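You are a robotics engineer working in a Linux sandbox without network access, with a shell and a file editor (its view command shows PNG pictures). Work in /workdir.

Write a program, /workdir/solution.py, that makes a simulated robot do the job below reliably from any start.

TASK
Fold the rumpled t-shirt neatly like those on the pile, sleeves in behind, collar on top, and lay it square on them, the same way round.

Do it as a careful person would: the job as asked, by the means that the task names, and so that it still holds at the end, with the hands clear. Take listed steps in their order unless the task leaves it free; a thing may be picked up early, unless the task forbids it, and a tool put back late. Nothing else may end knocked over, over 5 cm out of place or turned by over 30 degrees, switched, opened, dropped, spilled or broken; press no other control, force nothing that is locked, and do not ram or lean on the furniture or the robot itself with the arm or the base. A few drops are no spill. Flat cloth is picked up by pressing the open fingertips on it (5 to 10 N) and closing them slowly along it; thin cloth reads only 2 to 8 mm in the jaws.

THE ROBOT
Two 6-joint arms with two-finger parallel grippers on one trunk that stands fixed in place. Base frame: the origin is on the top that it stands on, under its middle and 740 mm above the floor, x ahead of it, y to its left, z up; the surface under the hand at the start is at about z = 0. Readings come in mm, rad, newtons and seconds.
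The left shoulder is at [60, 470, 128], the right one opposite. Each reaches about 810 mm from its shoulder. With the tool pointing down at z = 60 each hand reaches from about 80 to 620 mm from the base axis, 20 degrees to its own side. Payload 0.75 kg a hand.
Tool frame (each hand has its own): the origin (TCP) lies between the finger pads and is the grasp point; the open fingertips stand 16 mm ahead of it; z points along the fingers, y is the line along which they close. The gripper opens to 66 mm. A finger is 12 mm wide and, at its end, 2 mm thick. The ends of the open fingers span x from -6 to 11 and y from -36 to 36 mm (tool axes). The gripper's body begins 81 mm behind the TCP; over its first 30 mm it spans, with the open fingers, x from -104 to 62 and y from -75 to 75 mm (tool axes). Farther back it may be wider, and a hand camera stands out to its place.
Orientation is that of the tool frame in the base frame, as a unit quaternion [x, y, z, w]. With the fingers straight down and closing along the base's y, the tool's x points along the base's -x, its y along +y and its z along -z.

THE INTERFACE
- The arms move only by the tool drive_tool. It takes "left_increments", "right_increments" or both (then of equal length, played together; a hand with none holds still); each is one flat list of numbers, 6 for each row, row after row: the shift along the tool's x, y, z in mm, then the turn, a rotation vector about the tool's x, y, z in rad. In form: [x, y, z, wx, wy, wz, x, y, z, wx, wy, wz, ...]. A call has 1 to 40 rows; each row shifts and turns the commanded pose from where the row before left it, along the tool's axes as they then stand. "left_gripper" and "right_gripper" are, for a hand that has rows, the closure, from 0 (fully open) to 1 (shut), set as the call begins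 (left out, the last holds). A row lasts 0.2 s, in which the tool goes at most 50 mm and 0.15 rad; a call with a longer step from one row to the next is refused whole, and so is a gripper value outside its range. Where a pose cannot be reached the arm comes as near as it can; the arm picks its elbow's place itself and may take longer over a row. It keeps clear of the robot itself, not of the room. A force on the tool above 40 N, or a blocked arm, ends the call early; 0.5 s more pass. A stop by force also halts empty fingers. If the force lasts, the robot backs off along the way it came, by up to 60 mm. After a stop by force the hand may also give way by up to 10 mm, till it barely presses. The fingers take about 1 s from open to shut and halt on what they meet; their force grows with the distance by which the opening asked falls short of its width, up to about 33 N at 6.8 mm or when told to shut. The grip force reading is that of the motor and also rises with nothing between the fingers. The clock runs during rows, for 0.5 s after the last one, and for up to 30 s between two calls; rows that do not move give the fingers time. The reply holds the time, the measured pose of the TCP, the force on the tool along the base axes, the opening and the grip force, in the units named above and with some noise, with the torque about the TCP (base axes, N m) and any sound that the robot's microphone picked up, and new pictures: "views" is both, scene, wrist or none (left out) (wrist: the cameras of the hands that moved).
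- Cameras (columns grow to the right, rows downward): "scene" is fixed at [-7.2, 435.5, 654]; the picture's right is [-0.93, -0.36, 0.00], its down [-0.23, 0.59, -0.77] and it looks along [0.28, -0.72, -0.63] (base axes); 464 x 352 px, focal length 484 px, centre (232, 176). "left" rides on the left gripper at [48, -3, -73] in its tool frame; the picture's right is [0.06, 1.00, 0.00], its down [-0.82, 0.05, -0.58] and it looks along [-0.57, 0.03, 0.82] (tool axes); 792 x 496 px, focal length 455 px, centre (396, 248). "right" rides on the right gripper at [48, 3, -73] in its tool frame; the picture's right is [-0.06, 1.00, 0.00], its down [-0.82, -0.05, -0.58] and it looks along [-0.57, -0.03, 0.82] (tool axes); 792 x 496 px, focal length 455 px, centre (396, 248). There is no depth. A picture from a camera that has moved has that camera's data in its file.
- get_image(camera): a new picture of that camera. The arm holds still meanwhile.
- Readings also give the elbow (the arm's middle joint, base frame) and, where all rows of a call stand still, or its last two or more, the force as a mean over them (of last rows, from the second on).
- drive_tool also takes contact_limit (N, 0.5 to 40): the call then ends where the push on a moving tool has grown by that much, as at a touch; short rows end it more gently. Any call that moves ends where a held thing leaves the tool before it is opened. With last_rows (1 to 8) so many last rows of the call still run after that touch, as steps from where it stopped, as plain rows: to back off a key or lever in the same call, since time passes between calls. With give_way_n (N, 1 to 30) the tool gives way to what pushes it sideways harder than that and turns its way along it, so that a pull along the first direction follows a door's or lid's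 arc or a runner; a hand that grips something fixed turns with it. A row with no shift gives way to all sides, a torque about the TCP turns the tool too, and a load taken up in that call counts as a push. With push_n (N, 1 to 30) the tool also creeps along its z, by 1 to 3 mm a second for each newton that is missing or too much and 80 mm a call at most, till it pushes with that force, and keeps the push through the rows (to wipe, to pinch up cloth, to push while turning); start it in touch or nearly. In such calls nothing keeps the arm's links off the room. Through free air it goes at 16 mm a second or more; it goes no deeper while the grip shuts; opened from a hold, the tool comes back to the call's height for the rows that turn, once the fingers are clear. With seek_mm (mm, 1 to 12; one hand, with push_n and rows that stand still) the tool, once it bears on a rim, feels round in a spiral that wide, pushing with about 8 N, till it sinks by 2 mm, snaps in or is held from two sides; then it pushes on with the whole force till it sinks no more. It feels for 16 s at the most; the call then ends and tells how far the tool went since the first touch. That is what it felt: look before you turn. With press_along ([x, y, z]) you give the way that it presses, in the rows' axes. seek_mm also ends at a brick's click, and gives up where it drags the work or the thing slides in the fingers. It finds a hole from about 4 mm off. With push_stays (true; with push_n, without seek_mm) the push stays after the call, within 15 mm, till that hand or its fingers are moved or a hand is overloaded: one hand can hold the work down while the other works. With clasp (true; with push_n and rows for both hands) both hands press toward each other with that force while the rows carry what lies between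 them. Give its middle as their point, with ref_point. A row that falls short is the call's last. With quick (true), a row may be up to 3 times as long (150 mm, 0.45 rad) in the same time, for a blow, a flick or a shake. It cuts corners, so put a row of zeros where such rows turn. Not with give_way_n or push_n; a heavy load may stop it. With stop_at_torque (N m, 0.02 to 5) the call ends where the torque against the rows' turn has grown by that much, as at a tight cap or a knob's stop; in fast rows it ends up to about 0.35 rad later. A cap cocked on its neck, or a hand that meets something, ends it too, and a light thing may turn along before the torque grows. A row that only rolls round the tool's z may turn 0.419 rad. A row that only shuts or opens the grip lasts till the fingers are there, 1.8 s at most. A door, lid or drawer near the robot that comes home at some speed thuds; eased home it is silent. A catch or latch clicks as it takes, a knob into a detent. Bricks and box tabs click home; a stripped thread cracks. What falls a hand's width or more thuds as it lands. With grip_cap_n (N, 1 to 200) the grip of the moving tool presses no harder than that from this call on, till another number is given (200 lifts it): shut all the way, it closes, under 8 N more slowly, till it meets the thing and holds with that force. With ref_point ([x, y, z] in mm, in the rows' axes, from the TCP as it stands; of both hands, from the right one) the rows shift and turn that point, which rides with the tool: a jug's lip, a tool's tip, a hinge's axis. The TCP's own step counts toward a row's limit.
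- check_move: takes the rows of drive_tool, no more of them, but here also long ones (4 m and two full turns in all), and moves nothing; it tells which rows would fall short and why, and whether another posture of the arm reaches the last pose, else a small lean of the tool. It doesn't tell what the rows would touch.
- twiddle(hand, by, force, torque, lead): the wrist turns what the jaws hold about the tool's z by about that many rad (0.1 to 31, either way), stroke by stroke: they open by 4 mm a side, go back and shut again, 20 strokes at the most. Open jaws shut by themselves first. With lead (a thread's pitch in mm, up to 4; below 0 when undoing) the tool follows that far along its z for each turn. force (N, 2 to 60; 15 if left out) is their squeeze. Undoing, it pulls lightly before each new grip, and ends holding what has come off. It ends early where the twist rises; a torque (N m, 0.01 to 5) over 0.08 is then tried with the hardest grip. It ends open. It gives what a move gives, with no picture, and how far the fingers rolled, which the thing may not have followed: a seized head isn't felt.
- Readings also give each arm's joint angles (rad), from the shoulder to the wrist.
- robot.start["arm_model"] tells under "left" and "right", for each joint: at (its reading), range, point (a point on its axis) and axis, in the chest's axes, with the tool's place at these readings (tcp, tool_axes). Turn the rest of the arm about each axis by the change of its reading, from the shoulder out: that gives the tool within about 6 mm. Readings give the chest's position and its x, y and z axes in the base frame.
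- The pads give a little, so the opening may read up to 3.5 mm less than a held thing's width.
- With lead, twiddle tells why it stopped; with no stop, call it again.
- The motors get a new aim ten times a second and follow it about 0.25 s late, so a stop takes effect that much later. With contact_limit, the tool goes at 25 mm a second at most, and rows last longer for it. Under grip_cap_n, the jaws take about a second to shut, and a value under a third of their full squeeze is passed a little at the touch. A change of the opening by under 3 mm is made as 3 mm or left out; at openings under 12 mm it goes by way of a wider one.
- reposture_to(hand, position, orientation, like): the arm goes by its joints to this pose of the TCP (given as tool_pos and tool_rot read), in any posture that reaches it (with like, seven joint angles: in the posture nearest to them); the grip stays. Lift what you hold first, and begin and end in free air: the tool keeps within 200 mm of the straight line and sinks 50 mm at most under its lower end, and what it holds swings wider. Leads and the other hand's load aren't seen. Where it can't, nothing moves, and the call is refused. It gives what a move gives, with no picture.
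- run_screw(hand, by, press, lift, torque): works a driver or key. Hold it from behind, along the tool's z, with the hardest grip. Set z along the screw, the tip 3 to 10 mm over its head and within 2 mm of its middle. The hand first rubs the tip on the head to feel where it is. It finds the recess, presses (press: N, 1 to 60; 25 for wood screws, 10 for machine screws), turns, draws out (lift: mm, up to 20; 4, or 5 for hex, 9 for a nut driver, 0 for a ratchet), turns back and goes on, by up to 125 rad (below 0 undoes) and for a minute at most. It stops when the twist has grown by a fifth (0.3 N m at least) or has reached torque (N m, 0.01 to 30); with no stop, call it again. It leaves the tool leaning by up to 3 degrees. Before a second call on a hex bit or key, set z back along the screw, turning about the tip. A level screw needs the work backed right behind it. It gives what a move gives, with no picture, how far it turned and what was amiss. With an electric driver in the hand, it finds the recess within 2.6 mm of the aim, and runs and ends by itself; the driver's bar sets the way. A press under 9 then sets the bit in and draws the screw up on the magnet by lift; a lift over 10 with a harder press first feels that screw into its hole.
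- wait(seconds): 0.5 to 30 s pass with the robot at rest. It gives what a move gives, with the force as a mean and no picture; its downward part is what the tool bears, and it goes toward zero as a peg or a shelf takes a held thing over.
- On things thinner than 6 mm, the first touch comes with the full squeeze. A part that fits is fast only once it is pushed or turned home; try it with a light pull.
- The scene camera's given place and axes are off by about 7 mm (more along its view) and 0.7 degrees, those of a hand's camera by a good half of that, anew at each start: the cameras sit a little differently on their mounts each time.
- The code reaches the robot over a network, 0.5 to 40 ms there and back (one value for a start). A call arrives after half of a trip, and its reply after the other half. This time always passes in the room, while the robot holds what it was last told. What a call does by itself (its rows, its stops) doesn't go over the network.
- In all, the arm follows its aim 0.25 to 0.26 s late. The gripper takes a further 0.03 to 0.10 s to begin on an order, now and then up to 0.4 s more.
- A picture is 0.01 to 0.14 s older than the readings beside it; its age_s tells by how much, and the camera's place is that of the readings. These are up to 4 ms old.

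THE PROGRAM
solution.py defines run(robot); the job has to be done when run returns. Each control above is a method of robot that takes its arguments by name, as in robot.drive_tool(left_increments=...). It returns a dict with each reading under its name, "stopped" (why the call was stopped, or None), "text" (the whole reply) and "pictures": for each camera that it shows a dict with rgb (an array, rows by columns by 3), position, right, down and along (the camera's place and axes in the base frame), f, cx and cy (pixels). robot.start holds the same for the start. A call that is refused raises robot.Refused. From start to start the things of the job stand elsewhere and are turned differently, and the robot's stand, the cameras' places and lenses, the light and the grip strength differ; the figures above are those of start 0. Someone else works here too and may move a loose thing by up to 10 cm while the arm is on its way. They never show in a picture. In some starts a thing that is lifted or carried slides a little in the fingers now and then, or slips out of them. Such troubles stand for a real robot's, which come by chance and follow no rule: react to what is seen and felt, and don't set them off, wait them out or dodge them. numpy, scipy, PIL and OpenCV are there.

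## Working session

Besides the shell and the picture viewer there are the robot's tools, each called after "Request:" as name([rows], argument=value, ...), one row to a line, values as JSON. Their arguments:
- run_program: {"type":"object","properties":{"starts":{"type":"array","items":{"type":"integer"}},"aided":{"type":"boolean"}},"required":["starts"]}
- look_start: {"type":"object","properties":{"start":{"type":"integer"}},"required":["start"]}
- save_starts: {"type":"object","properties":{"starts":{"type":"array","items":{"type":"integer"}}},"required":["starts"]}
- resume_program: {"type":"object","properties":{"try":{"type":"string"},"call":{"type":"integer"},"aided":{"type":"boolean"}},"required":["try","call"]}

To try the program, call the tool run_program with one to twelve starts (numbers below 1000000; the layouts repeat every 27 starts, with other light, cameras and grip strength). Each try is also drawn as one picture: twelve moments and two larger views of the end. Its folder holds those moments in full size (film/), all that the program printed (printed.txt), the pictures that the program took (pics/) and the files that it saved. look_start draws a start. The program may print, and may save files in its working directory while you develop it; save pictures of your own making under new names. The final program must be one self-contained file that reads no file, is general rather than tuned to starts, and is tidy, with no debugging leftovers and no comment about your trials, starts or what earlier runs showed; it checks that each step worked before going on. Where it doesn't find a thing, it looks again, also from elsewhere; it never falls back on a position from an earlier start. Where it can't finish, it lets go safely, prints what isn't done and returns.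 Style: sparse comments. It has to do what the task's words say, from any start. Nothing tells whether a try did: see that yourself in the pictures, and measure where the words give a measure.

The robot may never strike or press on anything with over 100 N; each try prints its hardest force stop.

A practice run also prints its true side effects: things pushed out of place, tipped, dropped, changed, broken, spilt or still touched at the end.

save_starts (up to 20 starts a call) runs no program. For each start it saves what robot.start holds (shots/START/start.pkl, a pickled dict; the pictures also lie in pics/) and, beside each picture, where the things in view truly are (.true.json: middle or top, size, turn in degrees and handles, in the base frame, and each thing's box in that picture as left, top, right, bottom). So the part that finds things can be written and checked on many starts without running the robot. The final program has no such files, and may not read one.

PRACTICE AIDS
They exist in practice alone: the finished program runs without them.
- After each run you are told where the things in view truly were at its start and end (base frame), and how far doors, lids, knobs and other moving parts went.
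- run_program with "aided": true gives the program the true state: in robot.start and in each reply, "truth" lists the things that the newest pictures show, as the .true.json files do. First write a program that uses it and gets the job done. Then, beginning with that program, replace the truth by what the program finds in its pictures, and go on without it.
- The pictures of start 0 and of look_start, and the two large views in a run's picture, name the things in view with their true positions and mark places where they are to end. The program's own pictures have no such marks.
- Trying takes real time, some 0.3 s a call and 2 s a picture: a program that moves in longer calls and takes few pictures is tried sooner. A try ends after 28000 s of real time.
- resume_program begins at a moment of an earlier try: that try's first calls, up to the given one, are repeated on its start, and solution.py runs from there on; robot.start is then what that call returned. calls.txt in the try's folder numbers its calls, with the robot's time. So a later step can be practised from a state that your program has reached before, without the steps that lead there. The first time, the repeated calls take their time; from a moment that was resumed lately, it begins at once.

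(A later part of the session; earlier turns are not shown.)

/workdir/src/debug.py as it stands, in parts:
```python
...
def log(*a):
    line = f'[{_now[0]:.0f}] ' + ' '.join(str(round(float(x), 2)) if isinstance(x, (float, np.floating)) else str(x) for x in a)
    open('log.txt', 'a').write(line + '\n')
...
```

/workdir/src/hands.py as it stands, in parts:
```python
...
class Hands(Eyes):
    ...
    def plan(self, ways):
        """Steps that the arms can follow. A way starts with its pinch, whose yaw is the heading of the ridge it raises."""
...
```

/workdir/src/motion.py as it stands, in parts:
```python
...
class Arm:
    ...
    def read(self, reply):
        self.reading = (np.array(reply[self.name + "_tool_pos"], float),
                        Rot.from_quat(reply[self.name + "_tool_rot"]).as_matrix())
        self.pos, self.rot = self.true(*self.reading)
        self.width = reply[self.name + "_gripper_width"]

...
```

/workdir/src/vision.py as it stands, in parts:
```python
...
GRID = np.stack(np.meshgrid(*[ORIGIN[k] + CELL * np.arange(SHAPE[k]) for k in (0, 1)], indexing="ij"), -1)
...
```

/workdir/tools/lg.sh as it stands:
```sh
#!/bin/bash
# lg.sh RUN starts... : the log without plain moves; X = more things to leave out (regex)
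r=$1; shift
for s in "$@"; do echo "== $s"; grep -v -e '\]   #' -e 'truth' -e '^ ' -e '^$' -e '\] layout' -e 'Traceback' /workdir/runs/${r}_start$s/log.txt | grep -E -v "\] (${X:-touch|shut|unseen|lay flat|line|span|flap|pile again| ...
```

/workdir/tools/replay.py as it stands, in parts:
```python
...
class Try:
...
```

```bash
cd /workdir && for s in 84 88 86; do echo == $s; awk '/\] line/{p=1} p{print} /flap right/{p=0}' runs/028_start$s/log.txt | grep -v truth | cut -c1-170 | head -60; done
```

```text
== 84
[165] line 382.02
[165] lay flat [94. 86.] 376 -0.0 -1 272
[169]   #67 n15 L[365, 401, 84] w36.0 Fz-0.6 R[365, 31, 76] w35.6 Fz-3.1  
[170]   #68 n2 L[364, 404, 33] w36.0 Fz4.1 R[366, 32, 18] w35.6 Fz11.6  
[172]   #69 n5 L[364, 404, 20] w36.0 Fz4.8 R[366, 32, 18] w35.6 Fz8.3  
[173]   #70 n2 L[365, 404, 18] w36.0 Fz16.6 R[366, 32, 18] w35.6 Fz0.8  
[174]   #71 n3 L[365, 404, 18] w36.0 Fz6.8 R[367, 34, 18] w36.0 Fz10.1  
[174] touch [5. 6. 2.] [5. 9. 3.]
[179]   #72 n2 L[364, 404, 18] w6.3 Fz9.7 R[366, 34, 18] w3.3 Fz8.3  
[179] shut (array([4., 6., 2.]), 6.3) (array([ 5., 10.,  3.]), 3.3)
[186]   #73 n28 L[191, 393, 24] w3.0 Fz1.0 R[206, 31, 19] w2.0 Fz6.9  
[188]   #74 n1 L[191, 393, 24] w28.1 Fz0.7 R[201, 32, 18] w27.7 Fz6.1  
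[189]   #75 n3 L[195, 373, 128] w28.1 Fz-5.1 R[200, 22, 113] w28.1 Fz-5.4  
[193]   #76 n18 L[312, 251, 506] w66.0 Fz-16.0 R[238, 35, 490] w66.0 Fz-8.0  
[193] unseen 0
[193] flap left 135.88
[193] flap right 116.74
== 88
[132] line 374.02
[132] lay flat [95. 88.] 376 0.01 -1 272
[136]   #47 n14 L[430, 386, 89] w35.5 Fz3.8 R[420, 6, 82] w36.0 Fz-2.5  
[137]   #48 n2 L[429, 389, 29] w35.5 Fz4.0 R[421, 7, 26] w36.0 Fz3.0  
[138]   #49 n5 L[431, 389, 18] w35.6 Fz17.8 R[422, 9, 18] w36.0 Fz7.2  
[139]   #50 n2 L[431, 389, 18] w35.6 Fz8.5 R[423, 10, 18] w36.0 Fz8.6  
[139] touch [1. 0. 3.] [-2. -5.  3.]
[145]   #51 n2 L[430, 389, 18] w5.0 Fz9.6 R[424, 11, 18] w2.2 Fz11.7  
[145] shut (array([-0.,  0.,  3.]), 5.0) (array([-1., -4.,  2.]), 2.2)
[151]   #52 n27 L[234, 391, 24] w3.1 Fz0.4 R[246, 11, 17] w2.2 Fz7.5  
[153]   #53 n1 L[233, 390, 24] w28.1 Fz-0.1 R[253, 11, 20] w27.4 Fz2.6  
[154]   #54 n3 L[226, 381, 131] w28.1 Fz-5.8 R[232, 4, 111] w28.1 Fz-4.4  
[158]   #55 n16 L[279, 338, 498] w66.1 Fz-5.8 R[216, -17, 482] w66.1 Fz4.4  
[158] unseen 0
[158] flap left 154.04
[158] flap right 109.69
[185] line 344.76
[185] lay flat [95. 88.] 376 0.16 -1 272
[189]   #67 n13 L[464, 341, 91] w36.0 Fz3.9 R[401, -1, 78] w35.8 Fz-3.3  
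[190]   #68 n2 L[462, 344, 31] w36.0 Fz3.8 R[402, -1, 18] w35.8 Fz3.0  
[191]   #69 n5 L[463, 344, 18] w36.2 Fz10.6 R[405, 2, 18] w35.8 Fz10.8  
[192]   #70 n2 L[463, 344, 18] w36.2 Fz10.0 R[405, 2, 17] w35.8 Fz10.8  
[192] touch [-1.  0.  3.] [-3. -2.  1.]
[198]   #71 n2 L[463, 344, 18] w3.2 Fz9.6 R[405, 2, 18] w5.2 Fz12.4  
[198] shut (array([-1.,  1.,  3.]), 3.2) (array([-3., -2.,  1.]), 5.2)
[204]   #72 n27 L[234, 391, 25] w3.1 Fz-0.9 R[246, 10, 17] w2.2 Fz4.8  
[205]   #73 n1 L[234, 390, 24] w28.1 Fz-1.3 R[251, 9, 20] w27.2 Fz4.3  
[206]   #74 n3 L[224, 384, 130] w28.1 Fz-5.3 R[231, 7, 114] w28.3 Fz-5.3  
[210]   #75 n16 L[280, 340, 497] w66.1 Fz-5.9 R[217, -15, 484] w66.1 Fz-4.6  
[210] unseen 0
[210] flap left 113.71
[210] flap right 104.64
[295] line 366.88
[295] lay flat [95. 88.] 376 0.07 -1 272
[298]   #106 n13 L[429, 382, 88] w35.8 Fz3.7 R[402, 14, 91] w36.0 Fz1.3  
[299]   #107 n2 L[428, 384, 27] w35.8 Fz2.8 R[403, 13, 27] w36.0 Fz1.0  
[301]   #108 n5 L[430, 384, 18] w35.8 Fz13.7 R[406, 17, 18] w36.0 Fz6.1  
[302]   #109 n2 L[430, 384, 18] w35.8 Fz11.0 R[407, 17, 18] w36.0 Fz8.1  
[302] touch [-3.  1.  3.] [ 1. -1.  2.]
[307]   #110 n2 L[429, 384, 19] w7.2 Fz10.0 R[407, 18, 18] w7.2 Fz8.8  
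[307] shut (array([-4.,  1.,  3.]), 7.2) (array([1., 1., 2.]), 7.2)
[313]   #111 n27 L[231, 394, 26] w3.1 Fz-0.4 R[250, 14, 20] w3.4 Fz6.0  
[315]   #112 n1 L[230, 393, 26] w28.1 Fz0.1 R[251, 14, 21] w28.4 Fz0.9  
[316]   #113 n3 L[222, 386, 132] w28.1 Fz-4.4 R[235, 10, 115] w28.4 Fz-4.3  
[320]   #114 n16 L[276, 342, 498] w66.1 Fz-6.2 R[220, -12, 486] w66.1 Fz-6.1  
[320] unseen 0
[320] flap left 127.81
[320] flap right 57.35
== 86
[128] line 373.68
[128] lay flat [92. 86.] 376 0.09 -1 272
[132]   #46 n15 L[426, 370, 78] w36.1 Fz-2.2 R[391, -5, 91] w36.1 Fz-3.4  
[133]   #47 n2 L[426, 371, 30] w36.1 Fz3.3 R[394, -3, 33] w36.1 Fz3.1  
[134]   #48 n5 L[427, 371, 19] w36.1 Fz11.2 R[394, -2, 20] w36.1 Fz11.0  
[135]   #49 n2 L[427, 371, 19] w36.1 Fz11.6 R[394, -2, 20] w36.1 Fz12.0  
[135] touch [-3. -1.  3.] [ 1. -3. -1.]
[141]   #50 n2 L[427, 371, 19] w5.8 Fz9.1 R[395, -2, 20] w6.0 Fz8.0  
[141] shut (array([-3., -1.,  3.]), 5.8) (array([ 2., -3., -1.]), 6.0)
[147]   #51 n28 L[237, 388, 27] w3.0 Fz-1.2 R[256, 6, 22] w3.0 Fz1.6  
[150]   #52 n1 L[236, 388, 27] w28.1 Fz-0.6 R[256, 5, 24] w28.1 Fz0.1  
[151]   #53 n3 L[229, 378, 134] w28.1 Fz-4.7 R[241, 4, 121] w28.1 Fz-4.6  
[155]   #54 n18 L[278, 300, 505] w66.0 Fz-9.0 R[276, 18, 490] w66.0 Fz-1.3  
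[155] unseen 0
[155] flap left 151.11
[155] flap right 49.49
```

```bash
cd /workdir && for s in 24 25 26 81 82 83 84 86 88 89 91 96; do echo == $s; awk '/\] line/{p=1} p&&/(touch|shut|missed)/{print} /flap right/{print; p=0}' runs/028_start$s/log.txt | grep -v truth | sed -e 's/array//g' -e 's/  */ /g' | cut -c1-170 ; done; cat tools/sheet2.py
```

```text
== 24
[129] touch [-1. -1. 1.] [-1. -7. 5.]
[131] shut (([-2., -2., 1.]), 3.9) (([-2., -4., 5.]), 3.1)
[143] flap right 34.72
== 25
[124] touch [-2. 7. 3.] [ 1. -6. 3.]
[126] shut (([-2., 7., 3.]), 3.1) (([-1., -1., 2.]), 2.5)
[140] flap right 53.21
== 26
[229] touch [ 1. -3. -0.] [-1. 5. 5.]
[235] shut (([ 2., -3., 0.]), 3.3) (([-1., 7., 5.]), 6.2)
[249] flap right 61.32
== 81
[149] touch [-2. -1. -3.] [-0. 3. 3.]
[154] shut (([-2., -1., -2.]), 5.2) (([1., 5., 3.]), 5.5)
[167] flap right 45.02
== 82
[101] touch [-3. 0. 1.] [-2. 4. 2.]
[107] shut (([-3., 0., 1.]), 4.4) (([-2., 6., 2.]), 3.3)
[120] flap right 35.36
[308] touch [ 2. -2. 1.] [ 3. -3. -0.]
[309] shut (([ 3., -2., 1.]), 3.3) (([ 3., -3., -0.]), 3.3)
[323] flap right 43.39
== 83
[129] touch [-5. -3. -1.] [-1. 1. 3.]
[131] shut (([-5., -4., -1.]), 3.6) (([-1., 2., 3.]), 3.7)
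[144] flap right 47.8
== 84
[174] touch [5. 6. 2.] [5. 9. 3.]
[179] shut (([4., 6., 2.]), 6.3) (([ 5., 10., 3.]), 3.3)
[193] flap right 116.74
== 86
[135] touch [-3. -1. 3.] [ 1. -3. -1.]
[141] shut (([-3., -1., 3.]), 5.8) (([ 2., -3., -1.]), 6.0)
[155] flap right 49.49
== 88
[139] touch [1. 0. 3.] [-2. -5. 3.]
[145] shut (([-0., 0., 3.]), 5.0) (([-1., -4., 2.]), 2.2)
[158] flap right 109.69
[192] touch [-1. 0. 3.] [-3. -2. 1.]
[198] shut (([-1., 1., 3.]), 3.2) (([-3., -2., 1.]), 5.2)
[210] flap right 104.64
[302] touch [-3. 1. 3.] [ 1. -1. 2.]
[307] shut (([-4., 1., 3.]), 7.2) (([1., 1., 2.]), 7.2)
[320] flap right 57.35
== 89
[159] touch [-3. -4. 3.] [ 2. -3. 1.]
[161] shut (([-3., -4., 3.]), 3.1) (([ 2., -1., 1.]), 3.2)
[172] flap right 36.38
== 91
[125] touch [-0. 1. -1.] [-1. -1. 4.]
[131] shut (([-0., 1., -1.]), 5.0) (([-1., 2., 3.]), 3.2)
[145] flap right 37.51
== 96
[118] touch [ 2. -2. 3.] [-1. -2. 2.]
[124] shut (([ 3., -3., 3.]), 7.2) (([ 0., -0., 2.]), 3.0)
[145] touch [-0. 1. 6.] [ 0. -0. 2.]
[147] shut (([0., 1., 5.]), 4.0) (([-1., 3., 1.]), 3.9)
[167] touch [1. 1. 3.] [-1. 0. 1.]
[173] shut (([1., 1., 3.]), 2.3) (([-0., 0., 1.]), 6.8)
[194] touch [1. 1. 3.] [-2. -0. 3.]
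[200] shut (([1., 2., 3.]), 5.1) (([-4., 1., 3.]), 3.1)
[222] touch [-1. 2. 3.] [-3. -2. 2.]
[228] shut (([-1., 2., 3.]), 5.9) (([-3., -2., 2.]), 3.9)
[241] flap right 47.76
"""sheet2.py RUN pattern[,pattern] starts|all [x0 x1 y0 y1 scale ncols]: cropped plan dumps"""
import sys,re; sys.path.insert(0,'/workdir/tools')
from vw import *
runs=sorted(glob.glob(f'/workdir/runs/{sys.argv[1]}_*'),key=lambda r:int(r.split('start')[-1]))
if sys.argv[3]!='all': runs=[r for r in runs if r.split('start')[-1] in sys.argv[3].split(',')]
x0,x1,y0,y1,sc,n=[float(v) for v in sys.argv[4:10]] if len(sys.argv)>4 else (70,640,-80,490,1.1,6)
ims=[]
for r in runs:
  for pat in sys.argv[2].split(','):
    sl=slice(None)
    if '@' in pat: pat,s=pat.split('@'); sl=slice(*[int(x) if x else None for x in s.split(':')])
    for f in sorted(glob.glob(f'{r}/d*{pat}*.png'))[sl]:
        im=cv2.imread(f); k=im.shape[0]/345
        im=im[int((648-x1)/2*k):int((648-x0)/2*k),int((658-y1)/2*k):int((658-y0)/2*k)]
        ims.append(lab(cv2.resize(im,None,fx=sc/k,fy=sc/k,interpolation=cv2.INTER_CUBIC if sc>k else cv2.INTER_AREA),r.split('start')[-1]+' '+os.path.basename(f)[1:-4]))
cv2.imwrite('/workdir/view/a.png',tile(ims,int(n))); print(len(ims))
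```

```bash
cd /workdir && python3 tools/sheet2.py 028 line,half 84,88,24,86 70 640 -120 490 1.1 6
```

```text
12
```

View /workdir/view/a.png

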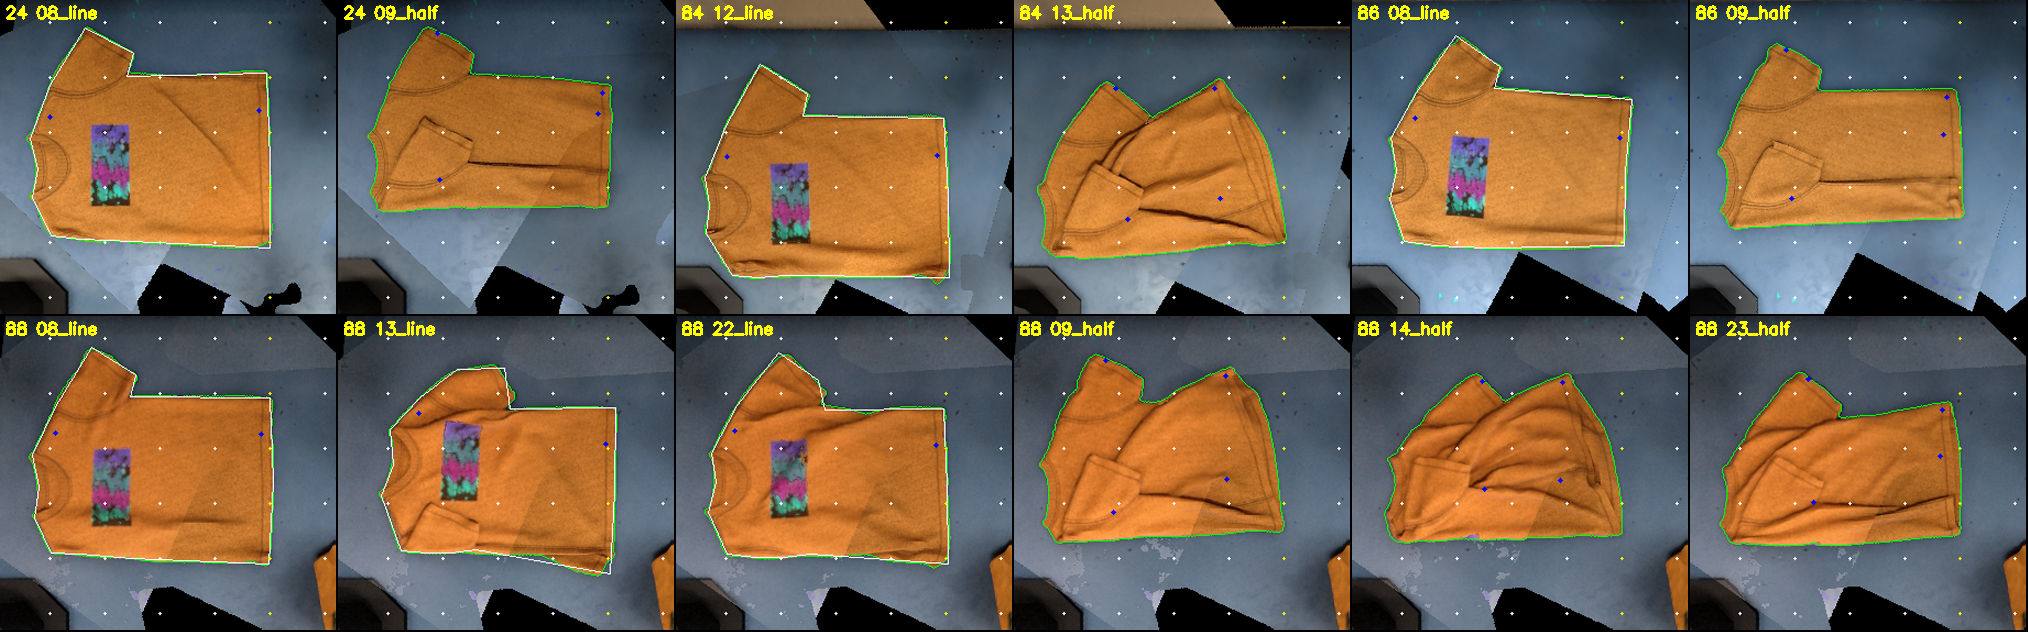

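```bash
cd /workdir && python3 - <<'E'
import glob,re
for f in sorted(glob.glob('runs/02[1-8]_start*/log.txt')):
    L=open(f).read().split('\n'); i=0
    for i,l in enumerate(L):
        if re.search(r'\] line',l):
            seq=[];flap=None
            for m in L[i+1:i+60]:
                if 'flap right' in m or 'flap' in m and 'right' in m: flap=m.split()[-1]; break
                if re.search(r'\] (line|shirt)',m): break
                r=re.search(r'L\[.*?\] w([\d.]+) .*R\[.*?\] w([\d.]+)',m)
                if r and float(r[2])<12: seq.append((float(r[1]),float(r[2])))
            print(f.split('/')[1],seq,flap)
E
```

```text
022_start0 [(3.2, 1.9), (3.2, 1.9)] 10.4
022_start1 [(7.8, 5.9), (3.3, 1.9)] 1.54
022_start10 [(5.9, 3.5), (3.1, 3.5)] 2.75
022_start11 [(4.3, 4.6), (4.3, 2.3)] 2.17
022_start2 [(3.5, 4.1), (3.2, 4.6)] 2.49
022_start3 [(4.5, 4.8), (4.2, 2.0)] 3.88
022_start4 [(6.9, 4.8), (3.4, 3.8)] 4.1
022_start5 [(3.4, 6.1), (3.4, 3.0)] 1.85
022_start6 [(5.8, 5.0), (5.0, 3.2)] 1.09
022_start7 [(3.4, 4.2), (3.4, 3.4)] 5.17
022_start8 [(5.1, 4.4), (3.0, 4.9)] 3.5
022_start9 [(7.3, 5.9), (3.6, 3.6)] 3.22
023_start12 [(4.2, 5.9), (3.8, 5.6)] 2.8
023_start13 [(5.2, 3.2), (2.0, 2.8), (2.0, 2.8)] 2.22
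023_start14 [(5.6, 2.4), (3.2, 2.0)] 3.78
023_start16 [(3.8, 3.5), (3.8, 3.5), (3.8, 3.5)] 4.59
023_start17 [(4.1, 2.5), (3.8, 2.4)] 3.54
023_start18 [] None
023_start19 [(6.0, 5.0), (2.9, 3.1)] 2.82
023_start20 [(4.6, 2.9), (4.0, 2.3), (4.0, 2.3)] 2.56
023_start21 [(3.7, 2.2), (3.5, 2.0)] 1.86
023_start23 [(3.5, 4.3), (3.1, 2.3)] 3.9
028_start24 [(3.9, 3.1), (3.5, 2.7)] 34.72
028_start25 [(3.1, 2.5), (2.9, 2.7)] 53.21
028_start26 [(3.3, 6.2), (3.1, 6.6)] 61.32
028_start81 [(5.2, 5.5), (3.0, 2.7)] 45.02
028_start82 [(4.4, 3.3), (4.0, 2.9)] 35.36
028_start82 [(3.3, 3.3), (3.1, 3.3)] 43.39
028_start83 [(3.6, 3.7), (3.2, 3.4)] 47.8
028_start84 [(6.3, 3.3), (3.0, 2.0)] 116.74
028_start86 [(5.8, 6.0), (3.0, 3.0)] 49.49
028_start88 [(5.0, 2.2), (3.1, 2.2)] 109.69
028_start88 [(3.2, 5.2), (3.1, 2.2)] 104.64
028_start88 [(7.2, 7.2), (3.1, 3.4)] 57.35
028_start89 [(3.1, 3.2), (3.1, 2.8)] 36.38
028_start91 [(5.0, 3.2), (2.9, 2.9)] 37.51
028_start96 [(7.2, 3.0), (2.9, 2.9), (3.1, 2.9)] None
028_start96 [(5.9, 3.9), (3.1, 3.7)] 47.76
```

```bash
cd /workdir && python3 tools/sheet2.py 022 half 0,1,11,3,10,5 70 640 -120 490 1.0 6; cp view/a.png view/b.png; python3 tools/sheet2.py 023 half 14,17,20,21,23,13 70 640 -120 490 1.0 6; python3 -c "
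import cv2,numpy as np
a=cv2.imread('view/a.png');b=cv2.imread('view/b.png');w=max(a.shape[1],b.shape[1])
p=lambda i:np.pad(i,((0,0),(0,w-i.shape[1]),(0,0)))
cv2.imwrite('view/a.png',np.vstack([p(b),p(a)]))"
```

```text
6
6
```

View /workdir/view/a.png

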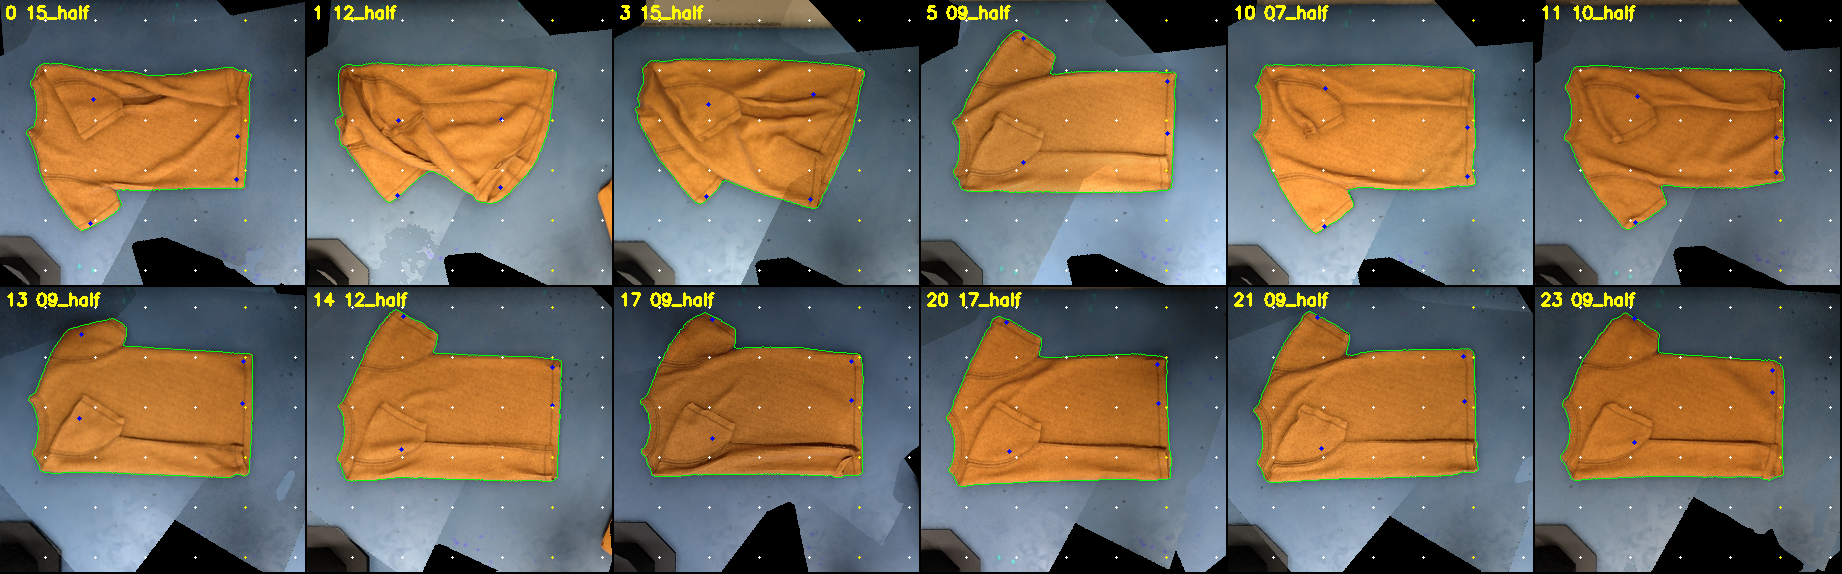

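```bash
cd /workdir && for s in 26 82 88 24 83; do echo == $s; awk '/VARY pull/{p=1} p{print} /as held/{if(p)exit}' runs/028_start$s/log.txt | grep -v truth | sed -e 's/array//g' -e 's/  */ /g' | cut -c1-260 | head -14; done; grep -n "push_n" runs/028_start82/calls.txt | tail -3 | cut -c1-400
```

```text
== 26
[298] VARY pull 4
[302] #126 n19 L[201, 219, 100] w42.0 Fz5.4 R[158, 86, 87] w42.0 Fz-0.8 
[303] #127 n2 L[200, 221, 40] w42.0 Fz3.8 R[158, 89, 31] w42.0 Fz3.4 
[305] #128 n5 L[200, 218, 23] w42.0 Fz5.8 R[159, 90, 21] w43.1 Fz13.5 
[306] #129 n2 L[200, 218, 22] w42.9 Fz34.7 R[159, 90, 21] w43.1 Fz14.0 
[306] touch [-1. -2. -2.] [-4. 3. 0.]
[306] !!#130 n2 L[200, 217, 22] w38.9 Fz2.1 R[159, 92, 20] w3.3 Fz3.5 stopped in row 1 (left hand): the force on the tool passed its limit at 50 N (the readings are from after the stop); the commanded pose is now the measured one 
[306] shut (([-1., -3., -2.]), 38.9) (([-4., 4., -2.]), 3.3)
[306] as held 0.65 -1.03
== 82
[161] VARY pull 4
[166] #65 n18 L[211, 236, 97] w42.0 Fz4.0 R[155, 69, 102] w41.8 Fz3.5 
[167] #66 n2 L[212, 237, 38] w42.0 Fz3.8 R[157, 65, 42] w41.8 Fz4.3 
[168] #67 n5 L[213, 234, 21] w42.0 Fz4.9 R[157, 68, 26] w42.5 Fz12.0 
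[169] #68 n2 L[212, 234, 20] w42.5 Fz34.0 R[157, 68, 26] w42.7 Fz13.7 
[169] touch [ 2. -2. -2.] [-1. -3. -0.]
[170] !!#69 n4 L[212, 235, 19] w33.2 Fz1.4 R[157, 68, 24] w3.5 Fz2.8 stopped in row 2 (left hand): the force on the tool passed its limit at 49 N (the readings are from after the stop); the commanded pose is now the measured one 
[170] shut (([ 1., -1., -3.]), 33.2) (([-2., -3., -2.]), 3.5)
[170] as held 3.27 -7.8
== 88
[367] VARY pull 4
[372] #136 n19 L[201, 233, 94] w41.9 Fz1.3 R[157, 72, 89] w41.8 Fz0.2 
[373] #137 n2 L[201, 236, 40] w41.9 Fz4.3 R[157, 73, 33] w41.8 Fz3.1 
[374] #138 n5 L[202, 234, 23] w41.9 Fz4.8 R[158, 75, 20] w42.8 Fz13.3 
[375] #139 n2 L[202, 233, 22] w42.7 Fz37.5 R[158, 75, 20] w42.8 Fz12.8 
[375] touch [-7. 2. -1.] [ 1. -1. -0.]
[376] !!#140 n4 L[200, 232, 21] w36.4 Fz2.9 R[157, 77, 19] w2.2 Fz1.5 stopped in row 2 (left hand): the force on the tool passed its limit at 48 N (the readings are from after the stop); the commanded pose is now the measured one 
[376] shut (([-9., 1., -1.]), 36.4) (([ 0., 0., -2.]), 2.2)
[376] as held 1.95 -3.49
== 24
[189] VARY pull 0
[194] #74 n20 L[203, 240, 94] w42.1 Fz3.6 R[164, 79, 85] w42.1 Fz-1.9 
[195] #75 n2 L[203, 238, 37] w42.1 Fz3.2 R[166, 81, 28] w42.1 Fz3.0 
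[196] #76 n5 L[202, 235, 21] w42.1 Fz12.5 R[167, 83, 18] w43.3 Fz16.5 
[197] #77 n2 L[202, 235, 21] w42.1 Fz17.2 R[167, 83, 18] w43.3 Fz14.3 
[197] touch [ 0. -2. -0.] [ 4. -7. 1.]
[200] #78 n2 L[202, 233, 20] w3.5 Fz15.8 R[165, 89, 16] w3.1 Fz12.0 
[200] shut (([ 0., -4., -2.]), 3.5) (([ 3., -1., -1.]), 3.1)
[200] as held -3.61 -0.12
== 83
[214] VARY pull 4
[218] #86 n20 L[198, 238, 95] w42.0 Fz2.7 R[160, 102, 92] w42.0 Fz-1.4 
[220] #87 n2 L[200, 238, 38] w42.0 Fz4.1 R[161, 103, 35] w42.0 Fz3.2 
[221] #88 n5 L[200, 236, 22] w42.3 Fz20.0 R[162, 105, 26] w43.9 Fz12.5 
[222] #89 n2 L[200, 236, 22] w42.3 Fz13.4 R[162, 105, 26] w43.4 Fz10.4 
[222] touch [-13. -4. -3.] [2. 1. 3.]
[224] #90 n2 L[201, 234, 20] w3.6 Fz15.3 R[160, 111, 24] w4.1 Fz12.1 
[224] shut (([-13., -7., -5.]), 3.6) (([0., 8., 1.]), 4.1)
[224] as held -7.13 3.74
```

```bash
cd /workdir && cat tools/replay.py; cat > /tmp/t.py <<'E'
exec(open('/workdir/tools/replay.py').read())
for s in (24,25,26,81,82,83,84,86,88,89,91,96):
    T=Try(f'028_start{s}')
    calls=sorted({int(os.path.basename(f).split('_')[0]) for f in glob.glob(f'/workdir/runs/028_start{s}/pics/*_left.png')})[1:6]
    views=T.views(*calls)
    table=np.any([v.plan(v.table) for v in views],axis=0)
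    top=np.where(table,GRID[...,1],-1e3).max(1)[70:300]; low=np.where(table,GRID[...,1],1e3).min(1)[70:300]
    print(s,calls,T.job.wall,np.percentile(top,[10,50,70,90]),np.percentile(low,[10,50,90]))
E
python3 /tmp/t.py
```

```text
"""Rebuilds the calibrated views of a try: Try('023_start19').views(call numbers)"""
import sys,os,json,glob,pickle; sys.path.insert(0,'/workdir/tools')
from vw import *
def source(*names): return ''.join(open(f'/workdir/src/{n}.py').read() for n in names)
exec(source('motion','vision','shape','hands','job')); log=lambda *a:None; dump=lambda *a,**k:None; VARY=lambda n,o:o[0]
_s0=pickle.load(open('/workdir/shots/0/start.pkl','rb'))
class Try:
    def __init__(s,name):
        s.dir=f'/workdir/runs/{name}'; s.st=st=pickle.load(open(s.dir+'/state.pkl','rb'))
        class R: start=dict(_s0,**st['start'])
        s.job=j=Job(R); j.wall=st['wall']; j.note_pile(Slab(**st['pile'])); s.mount={}
        for a in j.arms:
            p=_s0['pictures'][a.name]; P,Q=a.reading
            s.mount[a.name]=(Q.T@(np.array(p['position'])-P),Q.T@np.column_stack([p['right'],p['down'],p['along']]))
            a.error,f=st['arms'][a.name]; a.fingers=np.unpackbits(f)[:496*792].reshape(496,792)>0
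        s.calls=sorted({int(os.path.basename(f)[:3]) for f in glob.glob(s.dir+'/pics/*_left.png')+glob.glob(s.dir+'/pics/*_right.png')})
    def views(s,*calls):
        out=[]
        for c in calls:
            for a in s.job.arms:
                f=f'{s.dir}/pics/{c:03d}_{a.name}.png'
                if not os.path.exists(f): continue
                p=load(f); t,M=s.mount[a.name]; Q=Rot.from_matrix(np.column_stack([p['right'],p['down'],p['along']])@M.T).as_matrix()
                a.reading=(p['position']-Q@t,Q); out.append(View(p,a))
        return out
def plan_image(views,z,mask=None,polys=(),box=(20,420,-460,-60),sc=2):
    acc=np.zeros(SHAPE+(3,),np.float32); w=np.zeros(SHAPE,np.float32)
    for v in views:
        k=v.plan(~v.arm.fingers,z)*(0.02+0.98*v.plan(v.cloth|v.table|v.print,z)); acc+=v.plan(v.rgb,z)*k[...,None]; w+=k
    im=np.ascontiguousarray((acc/(w[...,None]+1e-9))[...,::-1].astype(np.uint8)); c=lambda p: tuple(int(round(x)) for x in ((np.asarray(p)[:2]-ORIGIN)/CELL)[::-1])
    if mask is not None: im[grown(mask,1)&~mask]=(0,255,0)
    for k,poly in enumerate(polys): cv2.polylines(im,[np.array([c(p) for p in poly])],True,[(255,255,255),(255,0,0),(0,0,255),(0,255,255)][k%4],1)
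    x0,x1,y0,y1=box; im=im[::-1,::-1][int((648-x1)/2):int((648-x0)/2),int((658-y1)/2):int((658-y0)/2)]
    return cv2.resize(im,None,fx=sc,fy=sc,interpolation=cv2.INTER_CUBIC)
24 [4, 6, 7, 9, 11] 648.0 [509.8 648.  648.  648. ] [-560. -560. -534.]
25 [4, 6, 7, 9, 11] 646.0 [487.8 658.  658.  658. ] [-560. -560. -560.]
26 [4, 6, 7, 9, 11] 642.0 [548. 548. 550. 550.] [-560. -560. -546.]
81 [4, 6, 7, 9, 11] 642.0 [542. 546. 546. 546.] [-560. -560. -560.]
82 [4, 6, 7, 9, 11] 642.0 [515.8 658.  658.  658. ] [-530.  -530.  -516.6]
83 [4, 6, 7, 9, 11] 646.0 [525.8 642.  642.  644. ] [-560. -560. -560.]
84 [4, 6, 7, 9, 11] 586.0 [511.8 646.  646.  648. ] [-560. -560. -560.]
86 [4, 6, 7, 9, 11] 642.0 [548. 548. 550. 550.] [-560. -560. -560.]
88 [4, 6, 7, 9, 11] 642.0 [561.8 658.  658.  658. ] [-530.  -528.  -413.8]
89 [4, 6, 7, 9, 11] 641.2 [522. 648. 648. 650.] [-560. -560. -534.]
91 [4, 6, 7, 9, 11] 636.0 [571.8 650.  652.  652. ] [-560. -560. -560.]
96 [4, 6, 7, 9, 11] 642.0 [557.8 658.  658.  658. ] [-528.  -528.  -514.8]
```

```bash
cd /workdir && W=230 tools/lg.sh 028 26 96 | head -90
```

```text
== 26
[16] survey [451, 473] 642.0 {'centre': ([ 223.16386449, -270.15363471]), 'yaw': -0.3078685751549415, 'length': (217.2), 'width': (179.1), 'top': 37.0}
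[16] shirt 0.33 44.39 432.07 298.17 -3.1 26.33 False True False
[29] missed ['left']
[38] missed ['left']
[53] shirt 0.28 85.5 423.49 304.97 0.03 4.4 False False True
[102] shirt 0.42 52.0 403.52 274.94 3.06 44.35 False True False
[146] shirt 0.8 2.11 430.42 269.7 1.41 55.25 False True False
[168] shirt 0.86 5.29 416.63 269.48 1.72 41.78 True True False
[192] shirt 1.07 1.16 430.07 313.73 1.65 12.94 True False True
[219] shirt 1.06 2.4 432.79 320.15 1.62 15.42 True True False
[272] strip 425.02 171.4 1.63 [332.04559112 219.07678256] [177, 179, 179, 177, 177, 174, 172, 171, 171, 171, 169, 169, 168, 165]
[298] strip 421.53 171.57 2.83 [327.57636344 110.40198147] [175, 177, 177, 176, 175, 173, 172, 171, 170, 168, 168, 165, 163, 165]
[306] !!#130 n2 L[200, 217, 22] w38.9 Fz2.1 R[159, 92, 20] w3.3 Fz3.5 stopped in row 1 (left hand): the force on the tool passed its limit at 50 N 
[306] as held 0.65 -1.03
[313] at [ 1. -0. 5.] [-5. -1. 5.]
[322] packet 203.23 175.53 -0.13 [103, 165, 172, 172, 174, 174, 175, 176, 180, 180, 181, 180, 179, 180]
[322] TROUBLE Trouble("the shirt's front is not on top") 
[324] shirt 0.28 46.79 417.86 253.1 -3.03 28.67 False False True
[351] shirt 0.84 25.44 428.51 441.63 -0.84 149.17 True False True
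[355] !!#153 n9 L[102, 683, 122] w35.9 Fz1.9 {'left hand ou': "row 8 (row 8: the arm would meet the robot's body; short by 7.0 mm and 0.017 rad)"}
[360] !!#156 n8 L[95, 669, 111] w35.9 Fz1.2 {'left hand ou': "row 8 (row 8: the arm would meet the robot's body; short by 55.0 mm and 0.122 rad)"}
[366] shirt 0.84 44.97 428.73 312.69 -0.99 21.78 True False True
[372] !!#161 n23 L[614, 617, 160] w35.9 Fz-5.0 stopped in row 21 (left hand): the force on the tool passed its limit at 40 N 
[380] shirt 0.84 46.84 441.3 301.35 -1.0 35.53 True False True
[380] no plan the left hand cannot get to [255. 10. 545.]
[385] !!#166 n13 L[111, 684, 122] w35.9 Fz1.8 {'left hand ou': "row 12 (row 12: the arm would meet the robot's body; short by 33.0 mm and 0.157 rad)"}
[392] !!#169 n12 L[105, 672, 115] w35.9 Fz3.9 {'left hand ou': "row 11 (row 11: the arm would meet the robot's body; short by 26.0 mm and 0.14 rad)"}
[398] shirt 0.83 29.26 417.72 362.86 -0.9 94.01 True False True
[405] !!#174 n23 L[615, 621, 164] w35.9 Fz-2.6 stopped in row 21 (left hand): the force on the tool passed its limit at 40 N 
[412] shirt 0.84 34.19 441.29 323.73 -0.94 75.04 True False True
[412] no plan the left hand cannot get to [116. 491. 299.]
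[412] no plan the left hand cannot get to [116. 491. 299.]
[412] no plan the left hand cannot get to [116. 491. 299.]
<run_path>.Trouble: there is no way to take the shirt
During handling of the above exception, another exception occurred:
<run_path>.TimeUp
== 96
[16] survey [587, 495] 642.0 {'centre': ([ 210.91528082, -179.95160492]), 'yaw': 0.3945714726880438, 'length': (218.8), 'width': (181.0), 'top': 37.0}
[16] shirt 0.27 77.76 436.92 230.91 0.38 54.16 False False True
[63] shirt 0.68 40.76 424.55 307.53 -2.3 1.42 False False True
[86] shirt 0.86 3.41 385.37 270.01 1.67 47.71 True True True
[109] shirt 0.99 2.05 429.75 298.56 1.62 14.46 True True False
[129] !!#51 n29 L[493, 383, 230] w2.9 Fz-5.6 R[484, 6, 216] w2.9 Fz4.1 stopped in row 22 (left hand): the force on the tool passed its limit at 40 N 
[129] lost 2.9 2.9
[133] TROUBLE Trouble('the shirt slipped while its first side was folded') 
[139] shirt 0.75 2.03 412.69 211.83 1.64 93.66 True True False
[160] shirt 1.02 1.96 431.82 277.96 1.63 22.18 False True True
[186] shirt 0.96 1.5 429.54 274.53 1.6 13.78 True False True
[213] shirt 1.04 1.67 433.03 293.44 1.58 14.65 True True False
[266] strip 426.12 168.01 1.57 [325.13091858 211.05052594] [168, 166, 164, 170, 172, 172, 172, 170, 170, 168, 168, 168, 168, 166]
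[287] strip 421.95 172.88 2.79 [330.57488398 118.60571941] [176, 181, 183, 181, 179, 176, 174, 172, 169, 167, 167, 167, 167, 166]
[296] as held -6.93 8.02
[302] at [-3. 2. -1.] [-6. -1. -5.]
[310] packet 219.75 189.54 -0.34 [182, 183, 185, 187, 189, 189, 190, 190, 190, 190, 191, 191, 192, 189]
[310] along 53.54 outer 94.28 -92.19 lower 83.37 -88.16
[310] lay from -85.87 to 53.54
[321] as held -7.81 11.1
[322] at [ -3. 0. -32.] [ -4. -2. -33.]
[327] at [ 1. 5. -12.] [ 1. -0. -6.]
[329] at [-3. 4. -7.] [-3. -2. -4.]
[336] pile [ 210.09741792 -180.50958046] 0.39 220.0 178.0 37.0
[336] print [-16.59496813 -24.64460685] [-21.42913065 -11.68369863] -0.29 0.08 76.0 28.0
[336] check the shirt lies askew on the pile -0.29 0.16 FAILS
[336] TROUBLE Trouble('the shirt lies askew on the pile') 
[351] missed ['right']
[369] shirt 0.29 81.0 421.84 295.21 -0.91 13.26 False False True
[419] shirt 0.72 2.25 366.86 209.8 -2.2 41.73 True False True
<run_path>.Trouble: there is no way to take the shirt
During handling of the above exception, another exception occurred:
<run_path>.TimeUp
```

```bash
cd /workdir && grep -h '!!' runs/028_start*/log.txt | grep -v "force on the tool" | sed -e 's/  */ /g' | cut -c1-220; grep -h -A0 "shut" runs/028_start*/log.txt | sed -e 's/array//g' -e 's/  */ /g' | grep -o -E "\), [0-9.]+" | tr -d '), ' | sort -n | tail -12 | tr '\n' ' '
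```

```text
[136] !!#51 n26 L[261, 397, 42] w3.5 Fz-1.3 R[268, -2, 18] w2.7 Fz1.6 {'left hand ou': "row 25 (row 25: the arm would meet the robot's body; short by 15.0 mm and 0.105 rad)"}
[133] !!#51 n31 L[256, 404, 38] w2.9 Fz2.1 R[250, 10, 16] w2.7 Fz7.5 {'left hand ou': "row 31 (row 31: the arm would meet the robot's body; short by 17.0 mm and 0.122 rad)"}
[355] !!#153 n9 L[102, 683, 122] w35.9 Fz1.9 {'left hand ou': "row 8 (row 8: the arm would meet the robot's body; short by 7.0 mm and 0.017 rad)"}
[360] !!#156 n8 L[95, 669, 111] w35.9 Fz1.2 {'left hand ou': "row 8 (row 8: the arm would meet the robot's body; short by 55.0 mm and 0.122 rad)"}
[385] !!#166 n13 L[111, 684, 122] w35.9 Fz1.8 {'left hand ou': "row 12 (row 12: the arm would meet the robot's body; short by 33.0 mm and 0.157 rad)"}
[392] !!#169 n12 L[105, 672, 115] w35.9 Fz3.9 {'left hand ou': "row 11 (row 11: the arm would meet the robot's body; short by 26.0 mm and 0.14 rad)"}
[113] !!#42 n30 L[252, 386, 41] w4.0 Fz2.4 R[256, 12, 25] w2.9 Fz0.4 {'left hand ou': "row 29 (row 29: the arm would meet the robot's body; short by 5.0 mm and 0.035 rad)"}
[198] !!#79 n2 L[191, 377, 32] w36.0 Fz5.4 R[231, 34, 27] w36.0 Fz2.7 {'left hand ou': "row 2 (row 2: the arm would meet the robot's body; short by 5.0 mm and 0.0 rad)"}
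[258] !!#105 n1 L[79, 287, 45] w0.0 Fz-0.7 stopped in row 1 (left hand): the held thing left the tool; the commanded pose is now the measured one 
[336] !!#123 n20 L[256, 270, 170] w66.1 Fz-5.1 R[292, -57, 152] w66.1 Fz0.8 {'right hand o': "row 2 (row 2: the arm would meet the robot's body; short by 6.0 mm and 0.017 rad)"}
8.2 8.3 8.4 8.4 8.5 8.6 9.0 9.0 10.2 33.2 36.4 38.9 
```

```bash
cd /workdir && python3 tools/sheet2.py 028 done all 20 420 -460 -60 2.0 5
```

```text
9
```

View /workdir/view/a.png

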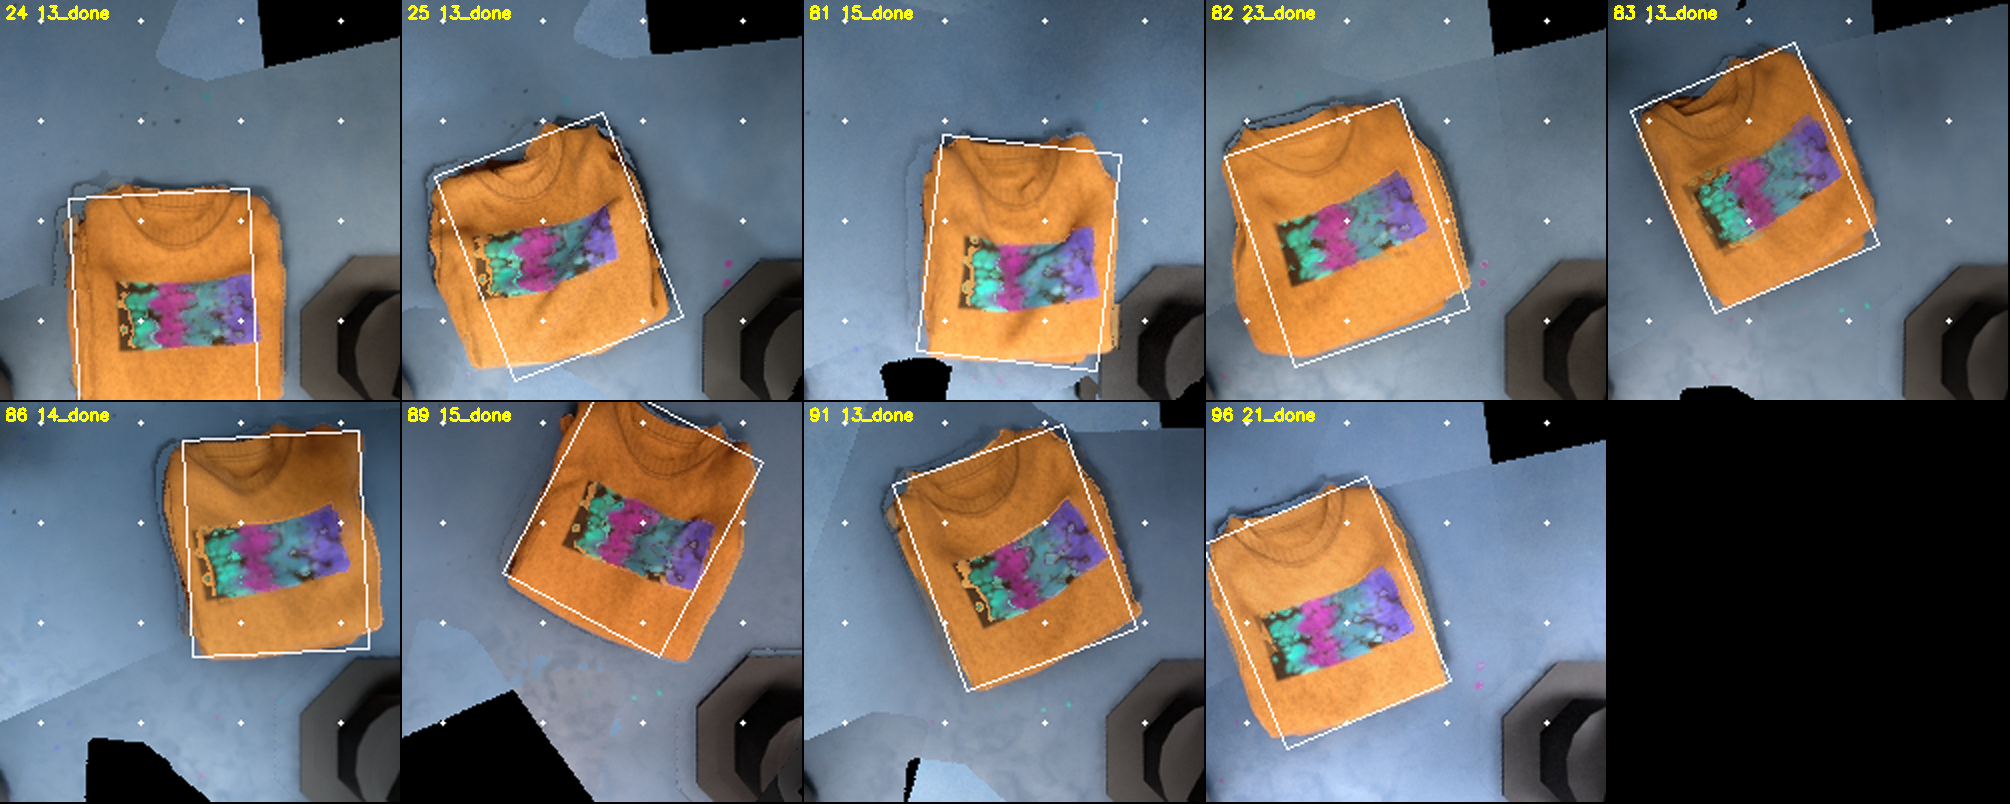

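```bash
cd /workdir && python3 tools/sheet2.py 028 'packet@-1:' 24,25,81,82,83,86,89,91,96 280 640 -100 260 2.0 5
```

```text
9
```

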